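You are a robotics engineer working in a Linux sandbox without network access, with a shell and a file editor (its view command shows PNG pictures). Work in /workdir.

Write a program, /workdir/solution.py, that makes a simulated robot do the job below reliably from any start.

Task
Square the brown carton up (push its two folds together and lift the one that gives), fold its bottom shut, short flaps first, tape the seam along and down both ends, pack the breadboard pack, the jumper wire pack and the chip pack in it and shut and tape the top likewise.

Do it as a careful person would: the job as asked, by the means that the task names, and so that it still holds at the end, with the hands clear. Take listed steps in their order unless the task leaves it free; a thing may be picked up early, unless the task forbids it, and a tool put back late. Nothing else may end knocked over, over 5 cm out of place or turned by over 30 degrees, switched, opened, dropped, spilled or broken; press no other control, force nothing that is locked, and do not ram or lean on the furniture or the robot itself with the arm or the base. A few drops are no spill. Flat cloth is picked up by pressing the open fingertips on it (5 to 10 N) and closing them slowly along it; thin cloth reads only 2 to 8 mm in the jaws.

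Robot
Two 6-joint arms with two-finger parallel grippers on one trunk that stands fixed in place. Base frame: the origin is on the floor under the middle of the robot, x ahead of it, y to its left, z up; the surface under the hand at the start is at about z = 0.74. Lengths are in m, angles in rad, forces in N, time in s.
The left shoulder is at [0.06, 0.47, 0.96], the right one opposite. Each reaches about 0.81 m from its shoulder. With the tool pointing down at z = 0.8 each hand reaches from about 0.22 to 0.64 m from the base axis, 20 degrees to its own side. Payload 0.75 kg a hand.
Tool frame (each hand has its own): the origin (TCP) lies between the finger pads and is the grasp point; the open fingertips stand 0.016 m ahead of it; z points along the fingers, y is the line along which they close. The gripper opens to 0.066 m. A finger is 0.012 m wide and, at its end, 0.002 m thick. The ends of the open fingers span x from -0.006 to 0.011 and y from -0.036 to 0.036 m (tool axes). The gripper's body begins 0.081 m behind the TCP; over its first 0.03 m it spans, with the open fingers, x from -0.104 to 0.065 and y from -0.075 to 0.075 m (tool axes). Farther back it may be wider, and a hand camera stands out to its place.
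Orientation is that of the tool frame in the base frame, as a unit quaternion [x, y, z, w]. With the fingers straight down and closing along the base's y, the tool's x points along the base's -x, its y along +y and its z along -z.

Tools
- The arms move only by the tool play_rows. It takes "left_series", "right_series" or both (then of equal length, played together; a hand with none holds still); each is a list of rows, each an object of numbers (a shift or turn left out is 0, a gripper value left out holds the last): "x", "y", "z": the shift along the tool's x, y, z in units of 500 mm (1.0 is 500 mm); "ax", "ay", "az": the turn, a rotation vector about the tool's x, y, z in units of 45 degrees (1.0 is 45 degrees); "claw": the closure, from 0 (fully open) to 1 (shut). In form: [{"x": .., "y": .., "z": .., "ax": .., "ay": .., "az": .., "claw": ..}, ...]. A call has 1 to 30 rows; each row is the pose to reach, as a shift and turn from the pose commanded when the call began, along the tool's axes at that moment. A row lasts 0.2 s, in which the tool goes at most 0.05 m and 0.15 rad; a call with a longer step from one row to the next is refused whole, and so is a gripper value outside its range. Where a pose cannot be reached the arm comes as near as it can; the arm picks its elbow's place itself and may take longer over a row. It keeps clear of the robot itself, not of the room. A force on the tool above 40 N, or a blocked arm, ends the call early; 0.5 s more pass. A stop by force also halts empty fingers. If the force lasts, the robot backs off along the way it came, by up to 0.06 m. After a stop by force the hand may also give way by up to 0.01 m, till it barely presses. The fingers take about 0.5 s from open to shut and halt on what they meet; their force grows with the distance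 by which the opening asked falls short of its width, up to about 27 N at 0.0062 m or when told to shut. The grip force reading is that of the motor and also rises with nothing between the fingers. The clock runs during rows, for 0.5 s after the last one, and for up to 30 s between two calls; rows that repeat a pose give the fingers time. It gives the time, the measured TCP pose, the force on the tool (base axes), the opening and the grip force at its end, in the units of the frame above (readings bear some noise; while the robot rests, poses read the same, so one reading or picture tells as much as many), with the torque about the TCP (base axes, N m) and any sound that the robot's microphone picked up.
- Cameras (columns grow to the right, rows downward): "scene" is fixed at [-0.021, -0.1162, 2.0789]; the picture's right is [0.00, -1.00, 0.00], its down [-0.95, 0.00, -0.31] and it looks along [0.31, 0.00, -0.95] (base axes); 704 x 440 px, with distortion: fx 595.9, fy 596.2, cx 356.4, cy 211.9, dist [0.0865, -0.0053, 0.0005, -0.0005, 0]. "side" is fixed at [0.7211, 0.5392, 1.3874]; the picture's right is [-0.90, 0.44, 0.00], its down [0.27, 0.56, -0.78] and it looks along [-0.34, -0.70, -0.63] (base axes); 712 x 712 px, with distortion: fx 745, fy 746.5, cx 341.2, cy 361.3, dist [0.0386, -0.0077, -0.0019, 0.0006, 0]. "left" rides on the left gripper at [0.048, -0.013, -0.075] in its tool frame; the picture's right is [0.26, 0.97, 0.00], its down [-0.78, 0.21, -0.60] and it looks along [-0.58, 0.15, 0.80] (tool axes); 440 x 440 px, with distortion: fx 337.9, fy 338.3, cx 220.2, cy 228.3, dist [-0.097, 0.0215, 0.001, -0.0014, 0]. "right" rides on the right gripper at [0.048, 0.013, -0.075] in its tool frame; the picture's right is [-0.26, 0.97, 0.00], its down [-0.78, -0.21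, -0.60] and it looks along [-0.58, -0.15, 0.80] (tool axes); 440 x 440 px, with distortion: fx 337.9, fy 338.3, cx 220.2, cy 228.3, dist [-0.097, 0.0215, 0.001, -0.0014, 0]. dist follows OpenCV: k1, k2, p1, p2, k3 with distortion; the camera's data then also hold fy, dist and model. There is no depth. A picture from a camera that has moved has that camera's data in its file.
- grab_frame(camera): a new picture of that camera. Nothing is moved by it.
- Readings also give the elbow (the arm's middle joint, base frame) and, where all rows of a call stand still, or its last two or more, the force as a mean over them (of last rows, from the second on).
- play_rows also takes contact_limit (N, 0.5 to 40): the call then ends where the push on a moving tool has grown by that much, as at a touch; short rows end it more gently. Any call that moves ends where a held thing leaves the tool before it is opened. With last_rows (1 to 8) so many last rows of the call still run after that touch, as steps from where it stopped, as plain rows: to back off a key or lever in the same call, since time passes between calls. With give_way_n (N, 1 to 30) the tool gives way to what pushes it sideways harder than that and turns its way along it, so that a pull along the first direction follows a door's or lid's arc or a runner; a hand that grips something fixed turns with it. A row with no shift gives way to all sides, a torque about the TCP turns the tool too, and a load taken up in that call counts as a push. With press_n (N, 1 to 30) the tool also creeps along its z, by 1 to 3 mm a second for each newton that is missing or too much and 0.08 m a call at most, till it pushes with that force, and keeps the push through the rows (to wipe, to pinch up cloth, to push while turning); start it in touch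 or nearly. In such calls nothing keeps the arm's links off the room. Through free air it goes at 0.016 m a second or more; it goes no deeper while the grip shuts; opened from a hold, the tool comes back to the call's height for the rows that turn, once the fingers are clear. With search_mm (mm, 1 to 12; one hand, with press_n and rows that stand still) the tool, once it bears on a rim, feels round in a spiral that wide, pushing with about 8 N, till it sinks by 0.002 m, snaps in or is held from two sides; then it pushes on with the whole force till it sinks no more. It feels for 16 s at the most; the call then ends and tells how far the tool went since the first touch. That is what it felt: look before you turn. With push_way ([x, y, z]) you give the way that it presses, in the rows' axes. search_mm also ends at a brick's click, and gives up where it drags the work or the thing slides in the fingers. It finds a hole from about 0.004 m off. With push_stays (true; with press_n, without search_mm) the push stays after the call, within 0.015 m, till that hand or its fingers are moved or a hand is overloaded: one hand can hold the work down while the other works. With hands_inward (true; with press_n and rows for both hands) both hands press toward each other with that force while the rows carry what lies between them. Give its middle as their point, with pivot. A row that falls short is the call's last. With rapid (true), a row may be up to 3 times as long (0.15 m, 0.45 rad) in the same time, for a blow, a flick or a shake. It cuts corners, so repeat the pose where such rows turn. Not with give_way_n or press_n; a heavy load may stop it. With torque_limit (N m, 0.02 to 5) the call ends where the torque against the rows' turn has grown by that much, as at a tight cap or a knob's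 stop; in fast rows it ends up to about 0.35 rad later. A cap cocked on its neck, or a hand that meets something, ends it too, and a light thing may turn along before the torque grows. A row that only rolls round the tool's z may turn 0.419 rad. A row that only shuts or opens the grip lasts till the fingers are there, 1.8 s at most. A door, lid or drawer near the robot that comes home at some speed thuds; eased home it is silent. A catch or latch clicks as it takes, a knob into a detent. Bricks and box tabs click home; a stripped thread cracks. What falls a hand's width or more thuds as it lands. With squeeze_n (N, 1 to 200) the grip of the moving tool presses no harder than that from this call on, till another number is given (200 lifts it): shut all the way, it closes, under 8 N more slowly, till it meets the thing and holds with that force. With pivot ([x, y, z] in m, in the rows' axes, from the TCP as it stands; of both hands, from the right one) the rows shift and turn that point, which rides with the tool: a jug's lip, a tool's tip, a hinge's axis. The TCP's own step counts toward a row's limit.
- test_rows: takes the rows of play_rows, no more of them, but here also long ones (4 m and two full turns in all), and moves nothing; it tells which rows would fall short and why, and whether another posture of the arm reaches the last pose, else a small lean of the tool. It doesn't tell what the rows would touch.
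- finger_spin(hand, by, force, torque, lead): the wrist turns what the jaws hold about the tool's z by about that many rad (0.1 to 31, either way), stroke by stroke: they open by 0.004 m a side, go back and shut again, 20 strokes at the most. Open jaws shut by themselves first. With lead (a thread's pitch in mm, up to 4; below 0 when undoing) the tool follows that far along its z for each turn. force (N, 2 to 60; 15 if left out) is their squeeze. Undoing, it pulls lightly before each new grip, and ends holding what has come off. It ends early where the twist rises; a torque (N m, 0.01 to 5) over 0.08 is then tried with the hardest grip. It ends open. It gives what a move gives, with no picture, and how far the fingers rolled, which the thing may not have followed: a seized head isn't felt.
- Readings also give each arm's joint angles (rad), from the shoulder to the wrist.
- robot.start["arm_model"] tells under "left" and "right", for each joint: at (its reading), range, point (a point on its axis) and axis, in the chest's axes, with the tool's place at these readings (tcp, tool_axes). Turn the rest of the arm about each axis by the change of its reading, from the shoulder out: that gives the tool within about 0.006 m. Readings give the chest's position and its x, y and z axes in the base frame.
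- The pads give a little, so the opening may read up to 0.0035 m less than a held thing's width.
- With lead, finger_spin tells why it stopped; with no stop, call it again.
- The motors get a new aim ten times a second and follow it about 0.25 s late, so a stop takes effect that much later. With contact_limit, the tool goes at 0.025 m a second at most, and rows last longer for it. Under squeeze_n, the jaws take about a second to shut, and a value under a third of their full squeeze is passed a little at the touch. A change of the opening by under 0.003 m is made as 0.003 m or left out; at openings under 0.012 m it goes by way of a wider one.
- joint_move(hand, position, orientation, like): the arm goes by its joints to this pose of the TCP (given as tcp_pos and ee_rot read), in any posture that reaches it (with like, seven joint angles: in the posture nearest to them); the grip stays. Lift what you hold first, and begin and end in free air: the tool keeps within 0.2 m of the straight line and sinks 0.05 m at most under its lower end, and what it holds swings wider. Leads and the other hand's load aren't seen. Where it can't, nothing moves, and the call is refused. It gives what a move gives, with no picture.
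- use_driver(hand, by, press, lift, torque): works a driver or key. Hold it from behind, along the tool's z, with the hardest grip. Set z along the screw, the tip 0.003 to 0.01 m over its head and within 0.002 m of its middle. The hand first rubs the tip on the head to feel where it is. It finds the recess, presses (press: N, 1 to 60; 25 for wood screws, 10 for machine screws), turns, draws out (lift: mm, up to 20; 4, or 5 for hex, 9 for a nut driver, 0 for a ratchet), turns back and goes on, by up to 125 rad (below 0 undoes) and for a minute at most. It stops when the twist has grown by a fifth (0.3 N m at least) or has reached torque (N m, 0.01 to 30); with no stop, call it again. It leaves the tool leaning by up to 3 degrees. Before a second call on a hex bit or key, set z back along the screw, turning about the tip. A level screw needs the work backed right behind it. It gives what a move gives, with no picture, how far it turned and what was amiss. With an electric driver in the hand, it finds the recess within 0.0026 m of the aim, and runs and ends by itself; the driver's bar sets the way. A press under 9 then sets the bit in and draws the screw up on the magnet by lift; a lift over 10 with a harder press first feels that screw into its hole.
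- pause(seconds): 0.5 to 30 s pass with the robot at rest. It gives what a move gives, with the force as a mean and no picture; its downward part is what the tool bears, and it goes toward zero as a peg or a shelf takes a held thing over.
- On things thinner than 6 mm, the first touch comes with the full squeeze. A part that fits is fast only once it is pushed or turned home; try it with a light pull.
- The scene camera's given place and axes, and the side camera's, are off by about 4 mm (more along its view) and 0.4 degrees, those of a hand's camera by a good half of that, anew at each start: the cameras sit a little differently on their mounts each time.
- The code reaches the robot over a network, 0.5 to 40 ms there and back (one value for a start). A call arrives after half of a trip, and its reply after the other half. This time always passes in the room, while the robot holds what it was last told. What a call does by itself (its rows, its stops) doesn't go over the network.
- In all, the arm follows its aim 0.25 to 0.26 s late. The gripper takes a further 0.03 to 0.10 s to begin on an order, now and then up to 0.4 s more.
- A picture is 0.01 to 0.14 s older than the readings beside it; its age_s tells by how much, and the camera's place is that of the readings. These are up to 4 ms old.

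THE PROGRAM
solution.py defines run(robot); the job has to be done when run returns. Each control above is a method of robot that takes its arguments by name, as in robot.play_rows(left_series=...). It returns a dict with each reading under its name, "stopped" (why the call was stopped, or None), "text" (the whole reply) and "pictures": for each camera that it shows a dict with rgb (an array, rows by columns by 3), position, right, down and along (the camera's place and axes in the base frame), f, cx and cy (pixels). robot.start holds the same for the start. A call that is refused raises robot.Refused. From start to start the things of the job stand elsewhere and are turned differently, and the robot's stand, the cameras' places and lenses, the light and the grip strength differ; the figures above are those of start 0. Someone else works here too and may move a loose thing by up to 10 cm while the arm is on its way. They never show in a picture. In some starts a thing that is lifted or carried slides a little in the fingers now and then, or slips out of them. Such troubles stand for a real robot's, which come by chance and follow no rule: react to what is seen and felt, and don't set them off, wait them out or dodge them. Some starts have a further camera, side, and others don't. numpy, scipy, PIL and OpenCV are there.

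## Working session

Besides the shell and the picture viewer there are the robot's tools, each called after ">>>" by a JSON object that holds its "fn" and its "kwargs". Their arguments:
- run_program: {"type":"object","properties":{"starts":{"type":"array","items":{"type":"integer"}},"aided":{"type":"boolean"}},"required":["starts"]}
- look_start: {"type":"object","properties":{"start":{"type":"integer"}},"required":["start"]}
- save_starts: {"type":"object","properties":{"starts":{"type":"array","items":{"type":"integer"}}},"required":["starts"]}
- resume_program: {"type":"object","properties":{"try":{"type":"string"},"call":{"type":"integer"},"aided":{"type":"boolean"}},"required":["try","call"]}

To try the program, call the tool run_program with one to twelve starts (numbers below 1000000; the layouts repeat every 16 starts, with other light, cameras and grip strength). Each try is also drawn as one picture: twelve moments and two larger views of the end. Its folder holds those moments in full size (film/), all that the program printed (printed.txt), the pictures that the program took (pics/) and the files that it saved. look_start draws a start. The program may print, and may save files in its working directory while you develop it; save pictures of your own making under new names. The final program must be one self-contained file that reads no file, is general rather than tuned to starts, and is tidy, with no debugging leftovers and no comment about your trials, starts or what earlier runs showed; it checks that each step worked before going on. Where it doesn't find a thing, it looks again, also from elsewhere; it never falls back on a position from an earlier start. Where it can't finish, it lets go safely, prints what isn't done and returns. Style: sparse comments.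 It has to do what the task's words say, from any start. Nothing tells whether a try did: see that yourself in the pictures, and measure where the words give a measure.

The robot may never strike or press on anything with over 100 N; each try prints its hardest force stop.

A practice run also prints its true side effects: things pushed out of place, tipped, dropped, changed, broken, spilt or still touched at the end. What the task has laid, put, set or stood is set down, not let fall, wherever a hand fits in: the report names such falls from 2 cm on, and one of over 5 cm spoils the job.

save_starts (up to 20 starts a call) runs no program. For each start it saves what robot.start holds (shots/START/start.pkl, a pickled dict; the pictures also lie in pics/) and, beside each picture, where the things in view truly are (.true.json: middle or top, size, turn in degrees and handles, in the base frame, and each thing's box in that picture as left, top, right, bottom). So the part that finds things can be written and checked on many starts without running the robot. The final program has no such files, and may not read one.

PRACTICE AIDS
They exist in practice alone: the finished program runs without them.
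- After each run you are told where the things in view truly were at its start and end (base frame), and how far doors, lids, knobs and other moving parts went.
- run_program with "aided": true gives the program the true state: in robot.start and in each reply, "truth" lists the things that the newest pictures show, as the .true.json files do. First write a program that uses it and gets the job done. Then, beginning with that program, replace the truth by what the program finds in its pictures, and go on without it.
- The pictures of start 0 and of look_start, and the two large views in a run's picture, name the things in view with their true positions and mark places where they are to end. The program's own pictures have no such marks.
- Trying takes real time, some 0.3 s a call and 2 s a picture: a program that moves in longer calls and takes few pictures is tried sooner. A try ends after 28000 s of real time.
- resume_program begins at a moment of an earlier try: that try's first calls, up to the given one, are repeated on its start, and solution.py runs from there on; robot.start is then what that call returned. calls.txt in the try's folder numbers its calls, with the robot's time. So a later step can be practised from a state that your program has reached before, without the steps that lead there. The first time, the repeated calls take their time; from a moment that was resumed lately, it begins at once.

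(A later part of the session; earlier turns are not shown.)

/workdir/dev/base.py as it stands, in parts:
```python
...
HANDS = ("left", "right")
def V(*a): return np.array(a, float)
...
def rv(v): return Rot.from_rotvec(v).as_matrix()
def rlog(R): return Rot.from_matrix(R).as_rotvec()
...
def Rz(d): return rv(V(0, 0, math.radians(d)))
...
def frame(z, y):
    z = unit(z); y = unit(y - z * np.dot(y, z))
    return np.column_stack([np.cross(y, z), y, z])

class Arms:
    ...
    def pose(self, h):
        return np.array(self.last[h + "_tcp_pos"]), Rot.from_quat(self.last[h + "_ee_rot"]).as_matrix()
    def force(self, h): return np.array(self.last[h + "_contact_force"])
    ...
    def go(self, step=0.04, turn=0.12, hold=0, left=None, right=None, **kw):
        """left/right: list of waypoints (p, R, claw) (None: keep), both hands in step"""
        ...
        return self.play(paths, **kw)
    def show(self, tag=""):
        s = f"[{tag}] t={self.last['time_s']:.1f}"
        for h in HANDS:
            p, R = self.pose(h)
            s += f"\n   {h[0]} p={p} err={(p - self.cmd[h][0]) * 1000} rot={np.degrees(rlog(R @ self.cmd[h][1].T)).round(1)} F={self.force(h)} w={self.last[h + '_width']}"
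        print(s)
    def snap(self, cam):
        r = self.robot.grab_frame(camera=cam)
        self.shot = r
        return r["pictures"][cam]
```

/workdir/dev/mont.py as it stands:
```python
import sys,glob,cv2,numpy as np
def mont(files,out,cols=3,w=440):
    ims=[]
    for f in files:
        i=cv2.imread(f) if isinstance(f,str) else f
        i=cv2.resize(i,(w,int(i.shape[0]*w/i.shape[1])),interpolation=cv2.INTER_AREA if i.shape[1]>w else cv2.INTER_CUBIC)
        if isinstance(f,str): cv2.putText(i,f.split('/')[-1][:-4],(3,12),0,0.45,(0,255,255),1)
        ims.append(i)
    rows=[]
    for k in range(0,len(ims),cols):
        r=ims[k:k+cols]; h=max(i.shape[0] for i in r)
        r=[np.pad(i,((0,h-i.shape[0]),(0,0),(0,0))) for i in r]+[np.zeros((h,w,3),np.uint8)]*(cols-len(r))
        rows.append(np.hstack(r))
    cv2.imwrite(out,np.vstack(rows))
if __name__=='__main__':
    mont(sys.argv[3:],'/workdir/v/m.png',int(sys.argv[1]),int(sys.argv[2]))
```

View /workdir/v/m.png

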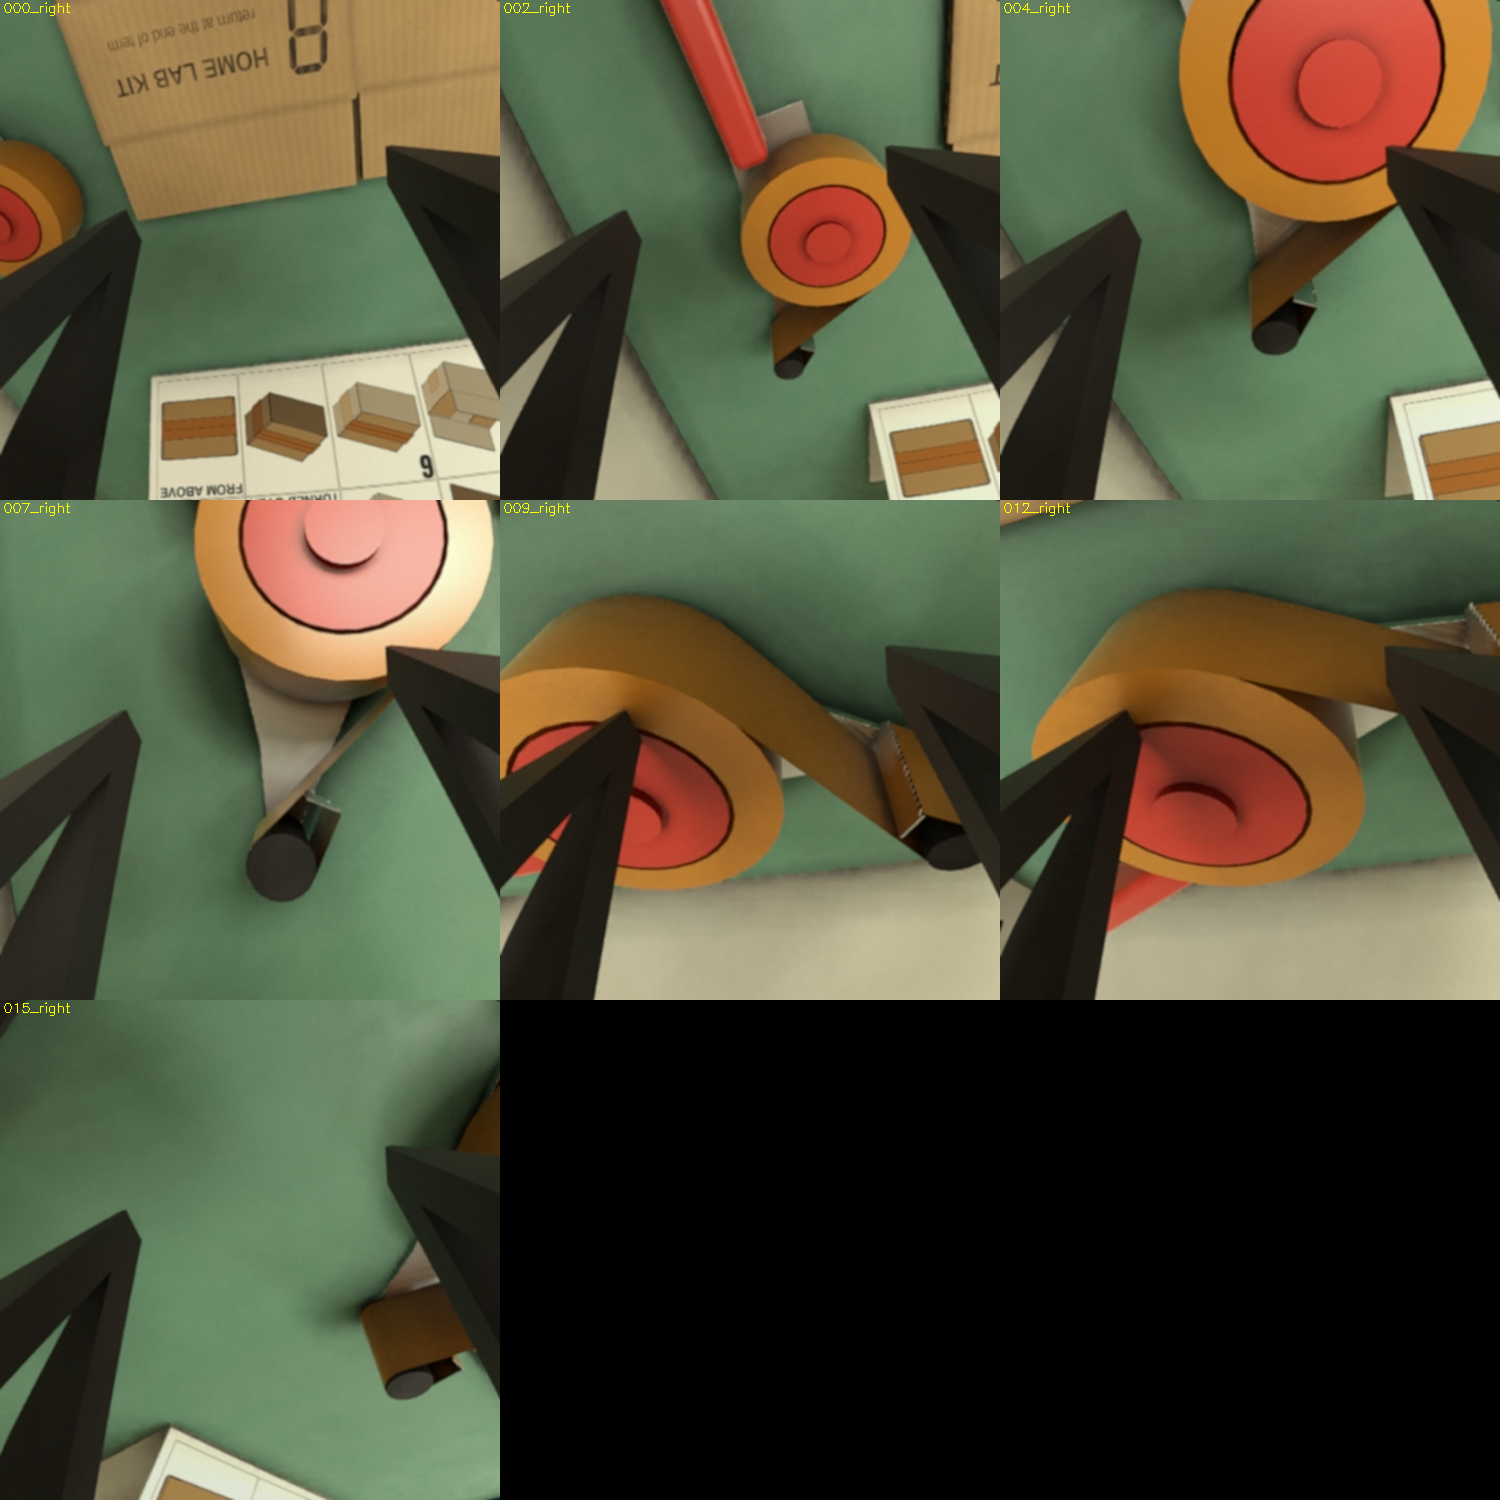

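View /workdir/runs/002_start4/film.png

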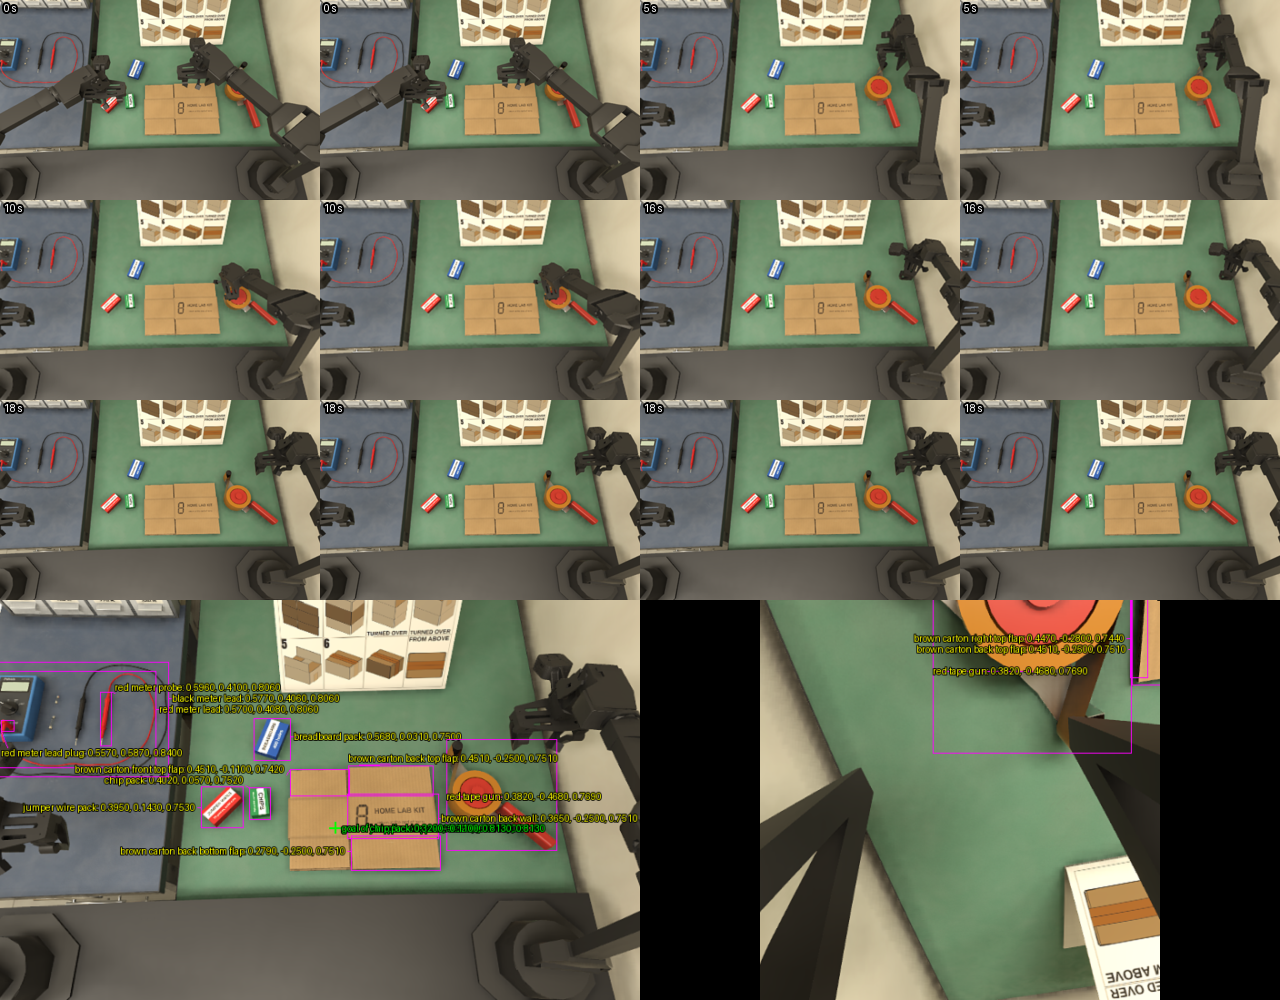

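```bash
cd /workdir; cat > dev/util.py <<'EOF'
import sys,json,pickle,glob,os
sys.path.insert(0,'/workdir/dev')
from base import *
from mont import mont
from scipy.optimize import least_squares
class Cam:
    def __init__(s,d,rgb=None):
        s.p=np.array(d['position'],float); R=np.column_stack([d['right'],d['down'],d['along']]).astype(float)
        u,_,vt=np.linalg.svd(R); s.R=u@vt
        s.K=np.array([[d['f'],0,d['cx']],[0,d.get('fy',d['f']),d['cy']],[0,0,1.]]); s.dist=np.array(d.get('dist',[0]*5),float)
        s.rgb=d.get('rgb') if rgb is None else rgb
    def proj(s,P):
        P=np.asarray(P,float); q=(P-s.p)@s.R
        x=q[...,0]/q[...,2]; y=q[...,1]/q[...,2]; r2=x*x+y*y; k1,k2,p1,p2,k3=s.dist
        f=1+k1*r2+k2*r2*r2
        return np.stack([(x*f+2*p1*x*y+p2*(r2+2*x*x))*s.K[0,0]+s.K[0,2],(y*f+p1*(r2+2*y*y)+2*p2*x*y)*s.K[1,1]+s.K[1,2]],-1)
    def ray(s,uv):
        n=cv2.undistortPoints(np.asarray(uv,float).reshape(-1,1,2),s.K,s.dist).reshape(-1,2)
        return np.c_[n,np.ones(len(n))]@s.R.T
    def onz(s,uv,z):
        r=s.ray(uv); return s.p+r*((z-s.p[2])/r[:,2])[:,None]
    def moved(s,x):
        import copy; c=copy.copy(s); c.R=rv(x[:3])@s.R; c.p=s.p+x[3:6]; return c
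    def ortho(s,o,ex,ey,w,h,res):
        u,v=np.meshgrid(np.arange(w)-w/2,np.arange(h)-h/2)
        P=np.asarray(o)+u[...,None]*res*np.asarray(ex)+v[...,None]*res*np.asarray(ey)
        m=s.proj(P).astype(np.float32)
        return cv2.remap(s.rgb,m[...,0],m[...,1],cv2.INTER_CUBIC)
def load(png):
    return Cam(json.load(open(png[:-4]+'.json')),cv2.imread(png)[...,::-1].copy())
def boxpts(t):
    s=np.array(t['size'])/2
    return np.array(t['centre'])+np.array([[a,b,c] for a in(-1,1) for b in(-1,1) for c in(-1,1)])*s@Rz(t['yaw']).T
EOF
cat > /tmp/a.py <<'EOF'
import sys; sys.path.insert(0,'/workdir/dev')
from util import *
for s in range(16):
    out=f'{s}: '
    for c in ('scene','side','left','right'):
        cam=load(f'shots/{s}/pics/000_{c}.png')
        e=[]
        for t in json.load(open(f'shots/{s}/pics/000_{c}.true.json'))['things']:
            if 'pack' in t['name'] and 'box' in t:
                uv=cam.proj(boxpts(t)); b=np.r_[uv.min(0),uv.max(0)]
                if b[:2].min()>2 and b[2]<cam.rgb.shape[1]-2 and b[3]<cam.rgb.shape[0]-2:
                    d=np.array(t['box'])-b; e.append((d[:2]+d[2:])/2)
        out+=f' {c} {np.round(np.mean(e,0),1) if e else None}'
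    print(out)
EOF
python3 /tmp/a.py
```

```text
0:  scene [ 0.2 -1.3] side [-4.7  0.7] left [-3.8  4.6] right [-18.1  -9. ]
1:  scene [-3.4 -1.1] side [-1.5 -1.2] left [  3.9 -12.8] right None
2:  scene [-3.   0.9] side [-0.6  1.7] left [11.8 28.7] right None
3:  scene [2.2 3.8] side [-0.9  0.1] left [-12.1   8.1] right [13.4 -8.3]
4:  scene [-4.6  1.5] side [-0.1  2.1] left [13.8 12.4] right None
5:  scene [-1.2  0.4] side [5.9 2.3] left [-4.1 -2.8] right None
6:  scene [ 1.4 -1.6] side [-1.2  0.3] left [-14.8  11.4] right None
7:  scene [4.2 2.2] side [ 0.8 -2.6] left [-20.1   1.8] right None
8:  scene [ 6.2 -6.2] side [ 0.1 -1. ] left [  1.8 -11.8] right None
9:  scene [4.  5.5] side [4.1 0.1] left [7.9 5.4] right None
10:  scene [-1.5 -1.4] side [ 0.6 -0.6] left [-3.5 -5.2] right None
11:  scene [-2.3  0.4] side [ 0.6 -2.2] left [-18.4  -4.1] right None
12:  scene [4.5 5. ] side [-1. -1.] left [ 1.8 -2.1] right None
13:  scene [-0.5 -0.4] side [7.2 2. ] left [0.6 7.8] right None
14:  scene [-1.1 -7.6] side [2.5 0.2] left [-18.3 -11.1] right None
15:  scene [0.9 0.4] side [2.9 2.5] left [2.4 6.2] right None
```

```bash
cd /workdir; cat >> dev/base.py <<'EOF'
    def truth(self, cam=None):
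        if cam: self.snap(cam); src = self.shot
        else: src = self.last
        return {t["name"].replace("brown carton ", ""): t for t in src.get("truth", [])}
    def tell(self, tag="", cam=None):
        T = self.truth(cam)
        s = f"<{tag}> "
        for n, t in T.items():
            if "now" in t: s += f"{''.join(w[0] for w in n.split())}={t['now']:.0f} "
        for n in ("brown carton", "red tape gun"):
            if n in T: s += f"| {n[:5]} {T[n]['centre']} yaw {T[n].get('yaw')} tilt {T[n].get('tilt')}"
        print(s)
        return T
EOF
cat > dev/e2.py <<'EOF'
def run(robot):
    A = Arms(robot)
    cx, yl, yr = 0.365, -0.01, -0.35
    tl = math.radians(35); tr = math.radians(30)
    RL = frame(V(0,-math.sin(tl),-math.cos(tl)), V(-1,0,0))
    RR = frame(V(0,math.sin(tr),-math.cos(tr)), V(1,0,0))
    print(RL, RR)
    A.go(left=(V(cx,0.06,0.9),RL), right=(V(cx,-0.36,0.92),RR)); A.show('above'); A.tell('a','side')
    zl, zr = RL[:,2], RR[:,2]
    pl = V(cx,yl+0.018,0.77)-0.016*zl; pr = V(cx,yr-0.018,0.77)-0.016*zr
    A.go(left=(pl,), right=(pr,)); A.show('low')
    for k in range(4):
        pl=pl-V(0,0,0.009); pr=pr-V(0,0,0.009)
        A.go(left=(pl,), right=(pr,)); A.show('down')
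    A.tell('b','side')
    for k in range(5):
        pl=pl-V(0,0.005,0); pr=pr+V(0,0.008,0.001)
        A.go(left=(pl,), right=(pr,),step=0.003); A.show('push'); A.tell()
    A.tell('c','side')
EOF
./mk dev/base.py dev/e2.py
```

```text
(no output)
```

>>> {"fn": "run_program", "kwargs": {"starts": [4], "aided": true}}

```text
start 4: the program ran to its end; ended at 13 s after 14 calls; force stops 0; side effects: kit carton is still touched; kit carton back is still touched; kit carton left is still touched; kit gun is still touched; picture: runs/003_start4/film.png
truly, at the start (base frame, m): brown carton middle [0.365, -0.11, 0.742], turned -90.0 degrees; breadboard pack middle [0.568, 0.031, 0.75], turned -20.0 degrees; brown carton inside top [0.32, -0.11, 0.813], turned -90.0 degrees; jumper wire pack middle [0.395, 0.143, 0.753], turned -43.0 degrees; chip pack middle [0.402, 0.057, 0.752], turned -173.0 degrees; brown carton back wall middle [0.365, -0.25, 0.751], turned to 178.0 degrees (shut 90.0, open 0.0); brown carton back top flap middle [0.451, -0.25, 0.751], turned to 0.0 degrees (shut 90.0, open 0.0); brown carton back bottom flap middle [0.279, -0.25, 0.751], turned to 0.0 degrees (shut 90.0, open 0.0); brown carton front top flap middle [0.451, -0.11, 0.742], turned to 0.0 degrees (shut 90.0, open 0.0); brown carton left wall middle [0.365, -0.08, 0.748], turned to 2.0 degrees (shut 90.0, open 0.0); brown carton left top flap middle [0.447, -0.08, 0.748], turned to 0.0 degrees (shut 90.0, open 0.0); brown carton front bottom flap middle [0.279, -0.11, 0.742], turned to 0.0 degrees (shut 90.0, open 0.0); brown carton left bottom flap middle [0.283, -0.08, 0.748], turned to 0.0 degrees (shut 90.0, open 0.0); red tape gun middle [0.414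, -0.461, 0.769], turned 10.0 degrees; red meter lead middle [0.57, 0.408, 0.806]; black meter lead middle [0.577, 0.406, 0.806]
truly, at the end (base frame, m): brown carton middle [0.372, -0.106, 0.744], turned -91.0 degrees; breadboard pack middle [0.568, 0.031, 0.75], turned -20.0 degrees; brown carton inside top [0.327, -0.107, 0.815], turned -91.0 degrees; jumper wire pack middle [0.395, 0.143, 0.753], turned -43.0 degrees; chip pack middle [0.403, 0.057, 0.752], turned -173.0 degrees; brown carton right wall middle [0.37, -0.277, 0.743], turned to 2.0 degrees (shut 90.0, open 0.0); brown carton left wall middle [0.372, -0.077, 0.751], turned to 2.0 degrees (shut 90.0, open 0.0); brown carton back wall middle [0.37, -0.247, 0.75], turned to 178.0 degrees (shut 90.0, open 0.0); brown carton left top flap middle [0.455, -0.077, 0.751], turned to 0.0 degrees (shut 90.0, open 0.0); red tape gun middle [0.412, -0.46, 0.772], turned 6.0 degrees; brown carton right bottom flap middle [0.288, -0.276, 0.743], turned to 0.1 degrees (shut 90.0, open 0.0); brown carton left bottom flap middle [0.29, -0.076, 0.75], turned to 0.0 degrees (shut 90.0, open 0.0); brown carton back top flap middle [0.457, -0.247, 0.75], turned to 0.0 degrees (shut 90.0, open 0.0); brown carton front top flap middle [0.458, -0.107, 0.744], turned to -0.0 degrees (shut 90.0, open 0.0); brown carton back bottom flap middle [0.284, -0.246, 0.75], turned to 0.0 degrees (shut 90.0, open 0.0); brown carton front bottom flap middle [0.286, -0.106, 0.744], turned to 0.1 degrees (shut 90.0, open 0.0)
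truly, parts that move: brown carton back wall turns from 90 (shut) to 0 (open) degrees: 178 at the start, 178 to 178 on the way, 178 at the end; brown carton back top flap turns from 90 (shut) to 0 (open) degrees: 0 at the start, 0 to 0 on the way, 0 at the end; brown carton back bottom flap turns from 90 (shut) to 0 (open) degrees: 0 at the start, 0 to 0 on the way, 0 at the end; brown carton front top flap turns from 90 (shut) to 0 (open) degrees: 0 at the start, 0 to 0 on the way, -0 at the end; brown carton left wall turns from 90 (shut) to 0 (open) degrees: 2 at the start, 2 to 2 on the way, 2 at the end; brown carton left top flap turns from 90 (shut) to 0 (open) degrees: 0 at the start, 0 to 0 on the way, 0 at the end; brown carton front bottom flap turns from 90 (shut) to 0 (open) degrees: 0 at the start, 0 to 0.1 on the way, 0.1 at the end; brown carton left bottom flap turns from 90 (shut) to 0 (open) degrees: 0 at the start, 0 to 0 on the way, 0 at the end
7653] err=[2.6    7.7    8.4436] rot=[ 1.2 -2.2  3. ] F=[-5.1  1.2 18. ] w=0.0656
[down] t=7.8
   l p=[0.3655 0.0141 0.7555] err=[ 0.5    -3.0772  8.3936] rot=[-0.7 -0.4 -0.5] F=[-1.8  1.4  6.1] w=0.066
   r p=[ 0.3692 -0.3653  0.7609] err=[ 4.2    10.7    13.0436] rot=[ 1.3 -3.3  4.3] F=[-7.4  2.3 24.2] w=0.0653
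<b> lw=2 bw=178 ltf=0 lbf=0 btf=0 bbf=0 ftf=0 fbf=0 | brown [0.365, -0.11, 0.742] yaw -90.0 tilt 0| red t [0.413, -0.461, 0.772] yaw 9.0 tilt 9
[push] t=8.9
   l p=[0.3662 0.0108 0.7534] err=[ 1.2    -1.3772  6.2936] rot=[-0.7 -0.4 -0.4] F=[-2.3  1.6  4.1] w=0.066
   r p=[ 0.3704 -0.3626  0.7591] err=[ 5.4     5.4    10.2436] rot=[ 1.  -3.3  4.1] F=[-6.4 -1.6 23. ] w=0.0656
<> lw=2 bw=178 ltf=0 lbf=0 btf=0 ftf=-0 bbf=0 fbf=-0 | brown [0.365, -0.109, 0.743] yaw -90.0 tilt 1| red t [0.413, -0.461, 0.772] yaw 8.0 tilt 9
[push] t=10.0
   l p=[0.367  0.008  0.7514] err=[2.     0.8228 4.2936] rot=[-0.4 -0.3 -0.3] F=[-1.7  3.9  2.5] w=0.066
   r p=[ 0.3722 -0.3601  0.7591] err=[ 7.2    -0.1     9.2436] rot=[ 0.8 -2.8  2.5] F=[-6.2 -2.9 19. ] w=0.066
<> lw=2 bw=178 ltf=0 lbf=0 btf=0 ftf=-0 bbf=0 fbf=0 | brown [0.364, -0.107, 0.744] yaw -89.0 tilt 1| red t [0.412, -0.46, 0.772] yaw 7.0 tilt 9
[push] t=11.2
   l p=[0.3708 0.008  0.7512] err=[5.8    5.8228 4.0936] rot=[-0.1 -0.5 -0.3] F=[-5.4 12.3  8.9] w=0.066
   r p=[ 0.3726 -0.3599  0.7588] err=[ 7.6    -7.9     7.9436] rot=[ 0.7 -2.8  2.4] F=[ -5.1 -10.3  22.5] w=0.066
<> lw=2 ltf=0 bw=178 lbf=0 btf=0 ftf=-0 bbf=0 fbf=0 | brown [0.364, -0.107, 0.744] yaw -89.0 tilt 1| red t [0.412, -0.46, 0.772] yaw 7.0 tilt 9
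[push] t=12.3
   l p=[0.3755 0.0084 0.7512] err=[10.5    11.2228  4.0936] rot=[ 0.2 -0.8 -0.5] F=[-7.4 19.4 11.5] w=0.066
   r p=[ 0.3735 -0.3591  0.7585] err=[  8.5    -15.1      6.6436] rot=[ 0.4 -2.7  1.7] F=[ -5.3 -16.2  21.4] w=0.066
<> lw=2 ltf=0 bw=178 lbf=0 btf=0 ftf=-0 bbf=0 fbf=0 | brown [0.367, -0.107, 0.744] yaw -90.0 tilt 1| red t [0.412, -0.46, 0.772] yaw 6.0 tilt 9
[push] t=13.4
   l p=[0.3816 0.009  0.7514] err=[16.6    16.8228  4.2936] rot=[ 0.3 -1.  -0.4] F=[-7.1 22.9 14.3] w=0.066
   r p=[ 0.3746 -0.3591  0.7588] err=[  9.6    -23.1      5.9436] rot=[ 0.  -2.6  0.9] F=[ -6.8 -22.5  23. ] w=0.066
<> lw=2 bw=178 ltf=0 lbf=0 btf=0 ftf=-0 bbf=0 fbf=0 | brown [0.372, -0.106, 0.744] yaw -91.0 tilt 1| red t [0.412, -0.46, 0.772] yaw 6.0 tilt 9
<c> lw=2 bw=178 ltf=0 lbf=0 btf=0 ftf=-0 bbf=0 fbf=0 | brown [0.372, -0.106, 0.744] yaw -91.0 tilt 1| red t [0.412, -0.46, 0.772] yaw 6.0 tilt 9
```

```bash
cd /workdir; head -32 runs/003_start4/printed.txt | grep -v '^\[[-0-9 \[]' | cut -c1-120; python3 dev/mont.py 2 712 runs/003_start4/pics/0{02,08}_side.png; ls runs/003_start4/pics | grep png
```

```text
 [-0.8192  0.     -0.5736]
 [ 0.5736  0.     -0.8192]] [[-0.     1.     0.   ]
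 [ 0.866  0.     0.5  ]
 [ 0.5    0.    -0.866]]
[above] t=3.6
   l p=[0.3645 0.0598 0.8959] err=[-0.5 -0.2 -4.1] rot=[ 0.3  0.5 -0.7] F=[ 1.1 -2.2 -1.4] w=0.066
   r p=[ 0.3661 -0.3584  0.9179] err=[ 1.1  1.6 -2.1] rot=[0.4 0.4 0.7] F=[ 2.4 -0.2 -0.5] w=0.066
<a> bw=178 lw=2 btf=0 bbf=0 ltf=0 lbf=0 ftf=0 fbf=0 | brown [0.365, -0.11, 0.742] yaw -90.0 tilt 0| red t [0.414, -0.461
[low] t=4.9
   l p=[0.3631 0.0189 0.7867] err=[-1.9     1.7228  3.5936] rot=[-0.1  0.3 -0.2] F=[-1.4  2.   1.3] w=0.066
   r p=[ 0.368  -0.3715  0.7888] err=[3.     4.5    4.9436] rot=[ 0.6 -0.4  0.7] F=[0.3 0.1 1.3] w=0.066
[down] t=5.6
   l p=[0.3641 0.0179 0.7774] err=[-0.9     0.7228  3.2936] rot=[-0.2  0.2 -0.1] F=[-1.4  1.3  1. ] w=0.066
   r p=[ 0.3676 -0.3714  0.7785] err=[2.6    4.6    3.6436] rot=[ 0.6 -0.4  0.6] F=[-0.3 -0.5  1.1] w=0.066
[down] t=6.3
   l p=[0.3642 0.0175 0.7687] err=[-0.8     0.3228  3.5936] rot=[-0.2  0.2 -0.1] F=[-0.7  1.5  1.1] w=0.066
   r p=[ 0.3672 -0.3702  0.7708] err=[2.2    5.8    4.9436] rot=[ 0.8 -1.   1.7] F=[-0.1  1.3  5.7] w=0.066
[down] t=7.1
   l p=[0.3639 0.0179 0.7594] err=[-1.1     0.7228  3.2936] rot=[-0.2  0.3 -0.3] F=[-1.3  2.1  0.6] w=0.066
   r p=[ 0.3676 -0.3683  0.7653] err=[2.6    7.7    8.4436] rot=[ 1.2 -2.2  3. ] F=[-5.1  1.2 18. ] w=0.0656
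[down] t=7.8
   l p=[0.3655 0.0141 0.7555] err=[ 0.5    -3.0772  8.3936] rot=[-0.7 -0.4 -0.5] F=[-1.8  1.4  6.1] w=0.066
   r p=[ 0.3692 -0.3653  0.7609] err=[ 4.2    10.7    13.0436] rot=[ 1.3 -3.3  4.3] F=[-7.4  2.3 24.2] w=0.0653
<b> lw=2 bw=178 ltf=0 lbf=0 btf=0 bbf=0 ftf=0 fbf=0 | brown [0.365, -0.11, 0.742] yaw -90.0 tilt 0| red t [0.413, -0.461
[push] t=8.9
   l p=[0.3662 0.0108 0.7534] err=[ 1.2    -1.3772  6.2936] rot=[-0.7 -0.4 -0.4] F=[-2.3  1.6  4.1] w=0.066
   r p=[ 0.3704 -0.3626  0.7591] err=[ 5.4     5.4    10.2436] rot=[ 1.  -3.3  4.1] F=[-6.4 -1.6 23. ] w=0.0656
<> lw=2 bw=178 ltf=0 lbf=0 btf=0 ftf=-0 bbf=0 fbf=-0 | brown [0.365, -0.109, 0.743] yaw -90.0 tilt 1| red t [0.413, -0.4
[push] t=10.0
   l p=[0.367  0.008  0.7514] err=[2.     0.8228 4.2936] rot=[-0.4 -0.3 -0.3] F=[-1.7  3.9  2.5] w=0.066
   r p=[ 0.3722 -0.3601  0.7591] err=[ 7.2    -0.1     9.2436] rot=[ 0.8 -2.8  2.5] F=[-6.2 -2.9 19. ] w=0.066
000_left.png
000_right.png
000_scene.png
000_side.png
002_side.png
009_side.png
016_side.png[ WARN:0@0.023] global loadsave.cpp:275 findDecoder imread_('runs/003_start4/pics/008_side.png'): can't open/read file: check file path/integrity
Traceback (most recent call last):
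  File "/workdir/dev/mont.py", line 16, in <module>
    mont(sys.argv[3:],'/workdir/v/m.png',int(sys.argv[1]),int(sys.argv[2]))
    ~~~~^^^^^^^^^^^^^^^^^^^^^^^^^^^^^^^^^^^^^^^^^^^^^^^^^^^^^^^^^^^^^^^^^^^
  File "/workdir/dev/mont.py", line 6, in mont
    i=cv2.resize(i,(w,int(i.shape[0]*w/i.shape[1])),interpolation=cv2.INTER_AREA if i.shape[1]>w else cv2.INTER_CUBIC)
                          ^^^^^^^
AttributeError: 'NoneType' object has no attribute 'shape'
```

View /workdir/v/m.png

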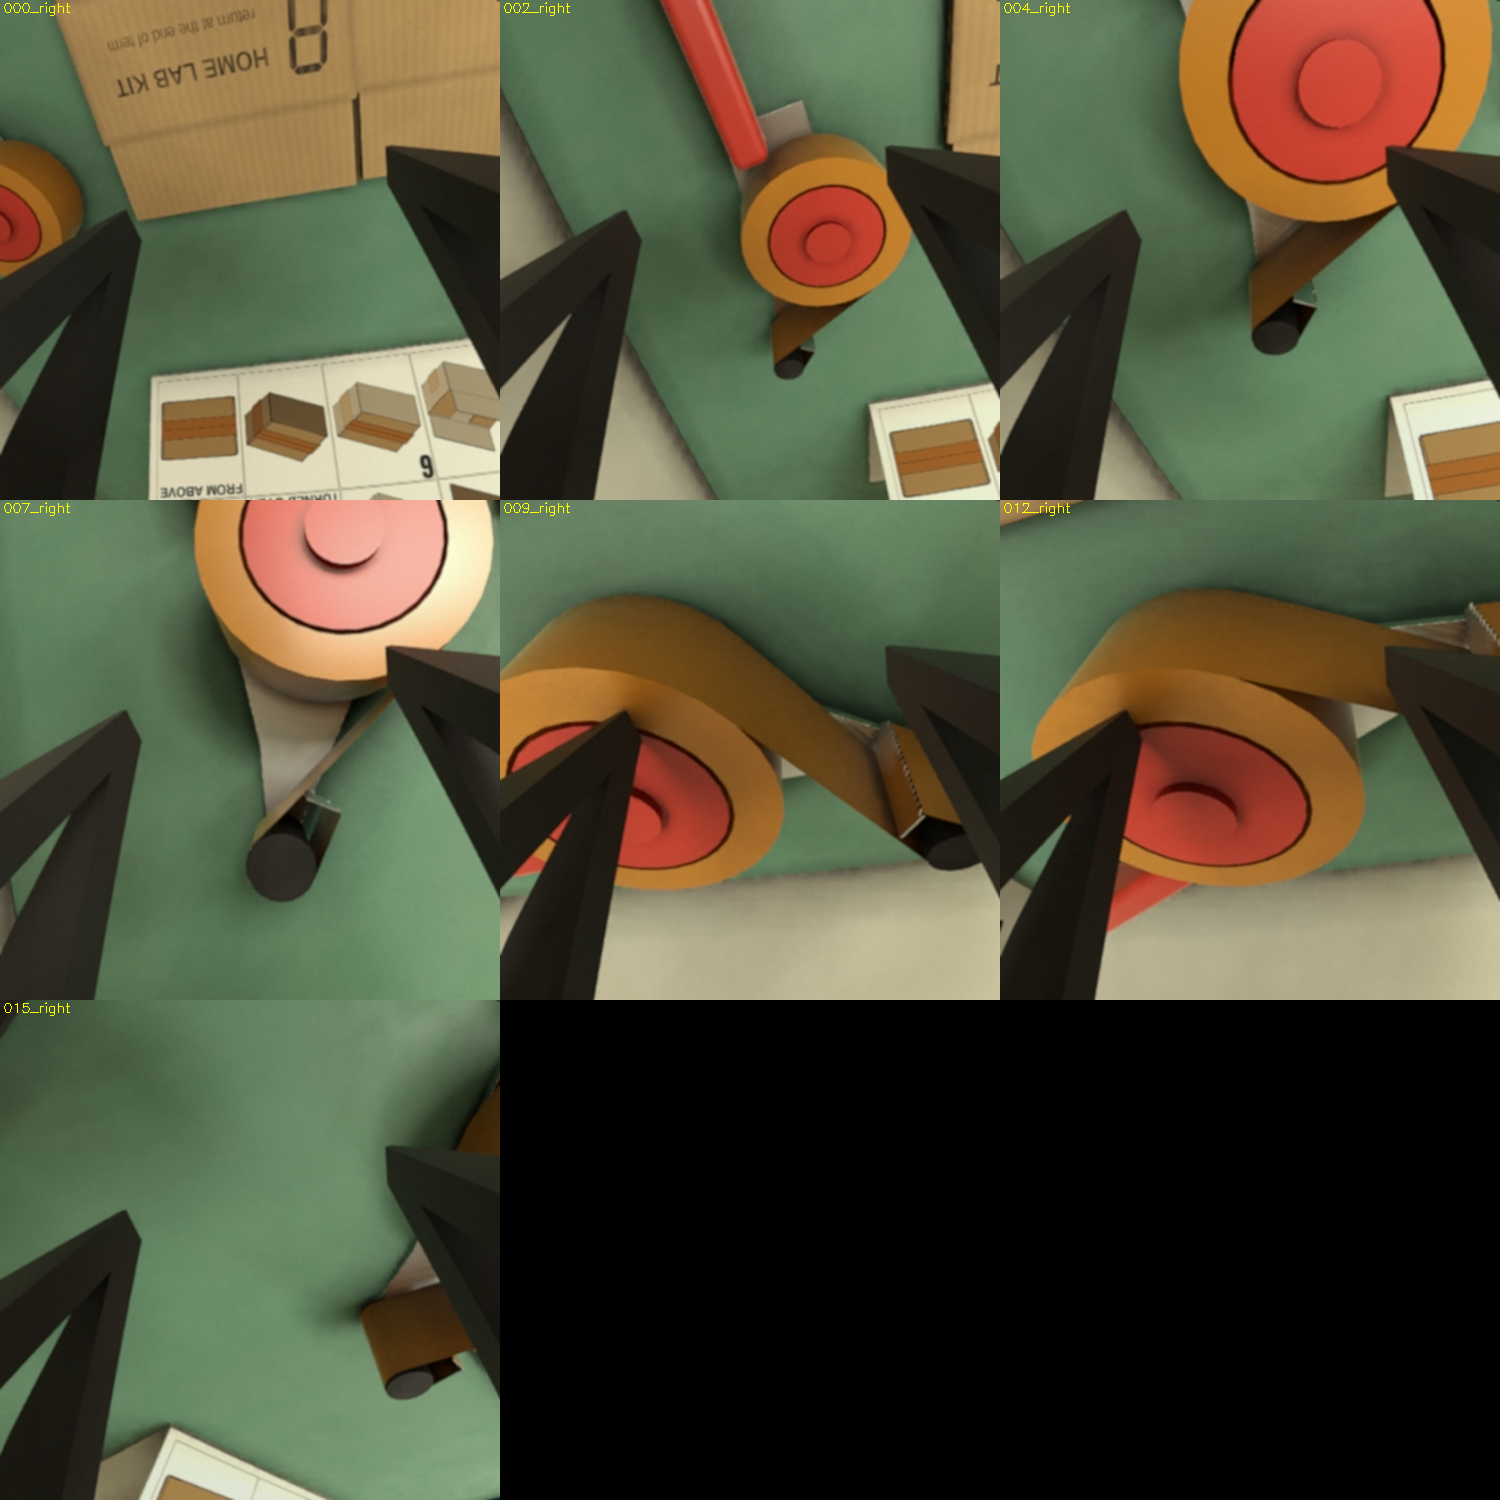

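```bash
cd /workdir; cat > mm <<'EOF'
#!/bin/bash
# mm cols width pattern... : montage of the newest run's pictures
cd /workdir; rm -f v/m.png; R=$(ls -d runs/* | tail -1); c=$1; w=$2; shift 2; f=""
for p in "$@"; do f="$f $(ls $R/pics/$p.png)"; done
python3 dev/mont.py $c $w $f
EOF
chmod +x mm; ./mm 2 640 002_side 016_side
```

```text
(no output)
```

View /workdir/v/m.png

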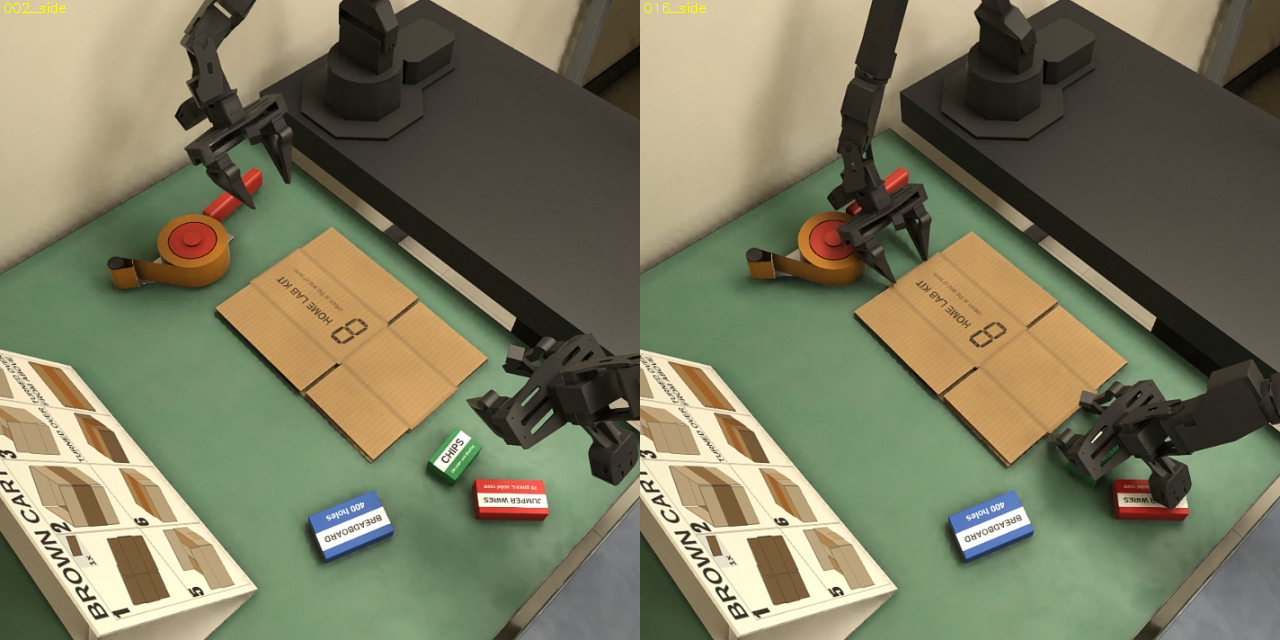

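```bash
cd /workdir; python3 - <<'EOF'
import re
s=open('dev/base.py').read()
s=s.replace('''        for h in HANDS:
            p, R = self.pose(h)
            s += f"\\n   {h[0]} p={p} err={(p - self.cmd[h][0]) * 1000} rot={np.degrees(rlog(R @ self.cmd[h][1].T)).round(1)} F={self.force(h)} w={self.last[h + '_width']}"
''','''        f = lambda v: ",".join(f"{x:.0f}" for x in v)
        for h in hands:
            p, R = self.pose(h)
            s += f" | {h[0].upper()} {f(p * 1000)} e {f((p - self.cmd[h][0]) * 1000)} r {f(np.degrees(rlog(R @ self.cmd[h][1].T)))} F {f(self.force(h))} w{self.last[h + '_width'] * 1000:.0f}"
''').replace('def show(self, tag=""):','def show(self, tag="", hands=HANDS):')
s=s.replace('''        for n in ("brown carton", "red tape gun"):
            if n in T: s += f"| {n[:5]} {T[n]['centre']} yaw {T[n].get('yaw')} tilt {T[n].get('tilt')}"''','''        for n in ("brown carton", "red tape gun")[:1 + gun]:
            if n in T: s += f"| {T[n]['centre']} yaw {T[n].get('yaw')} tilt {T[n].get('tilt')}"''').replace('def tell(self, tag="", cam=None):','def tell(self, tag="", cam=None, gun=False):').replace("for n, t in T.items():\n            if \"now\"","for n, t in sorted(T.items()):\n            if \"now\"")
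open('dev/base.py','w').write(s)
EOF
cat > dev/e2.py <<'EOF'
def run(robot):
    A = Arms(robot)
    cx, yl, yr = 0.365, -0.01, -0.35
    tl = math.radians(45); tr = math.radians(35)
    RL = frame(V(0,-math.sin(tl),-math.cos(tl)), V(1,0,0))
    RR = frame(V(0,math.sin(tr),-math.cos(tr)), V(-1,0,0))
    A.go(left=(V(cx,0.06,0.9),RL), right=(V(cx,-0.36,0.92),RR)); A.show('above')
    zl, zr = RL[:,2], RR[:,2]
    pl = V(cx,yl+0.018,0.77)-0.016*zl; pr = V(cx,yr-0.018,0.77)-0.016*zr
    A.go(left=(pl,), right=(pr,)); A.show('low')
    pl=pl-V(0,0,0.032); pr=pr-V(0,0,0.032)
    A.go(left=(pl,), right=(pr,),step=0.006); A.show('down')
    pl=pl-V(0,0.018,0); pr=pr+V(0,0.026,0.0)
    A.go(left=(pl,), right=(pr,),step=0.004); A.show('push'); A.tell('','side')
    B = V(cx,yr+0.14,0.74)
    for th in (5,10,20,35,50,70,90,105,120):
        r = 0.132 if th<40 else 0.12
        t=math.radians(th)
        tip = B + r*V(0,-math.cos(t),math.sin(t))
        A.go(right=(tip-0.016*zr,),step=0.008); A.show(th); A.tell(th,'side' if th in(20,90) else None)
    A.tell('over','side')
    A.go(right=(A.cmd['right'][0]+V(0,-0.13,0.03),),step=0.015); A.tell('released','side')
    A.go(left=(A.cmd['left'][0]+V(0,0.06,0.08),),step=0.015); A.tell('released')
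    A.last=robot.pause(seconds=10); A.tell('10s','side')
EOF
./mk dev/base.py dev/e2.py
```

```text
(no output)
```

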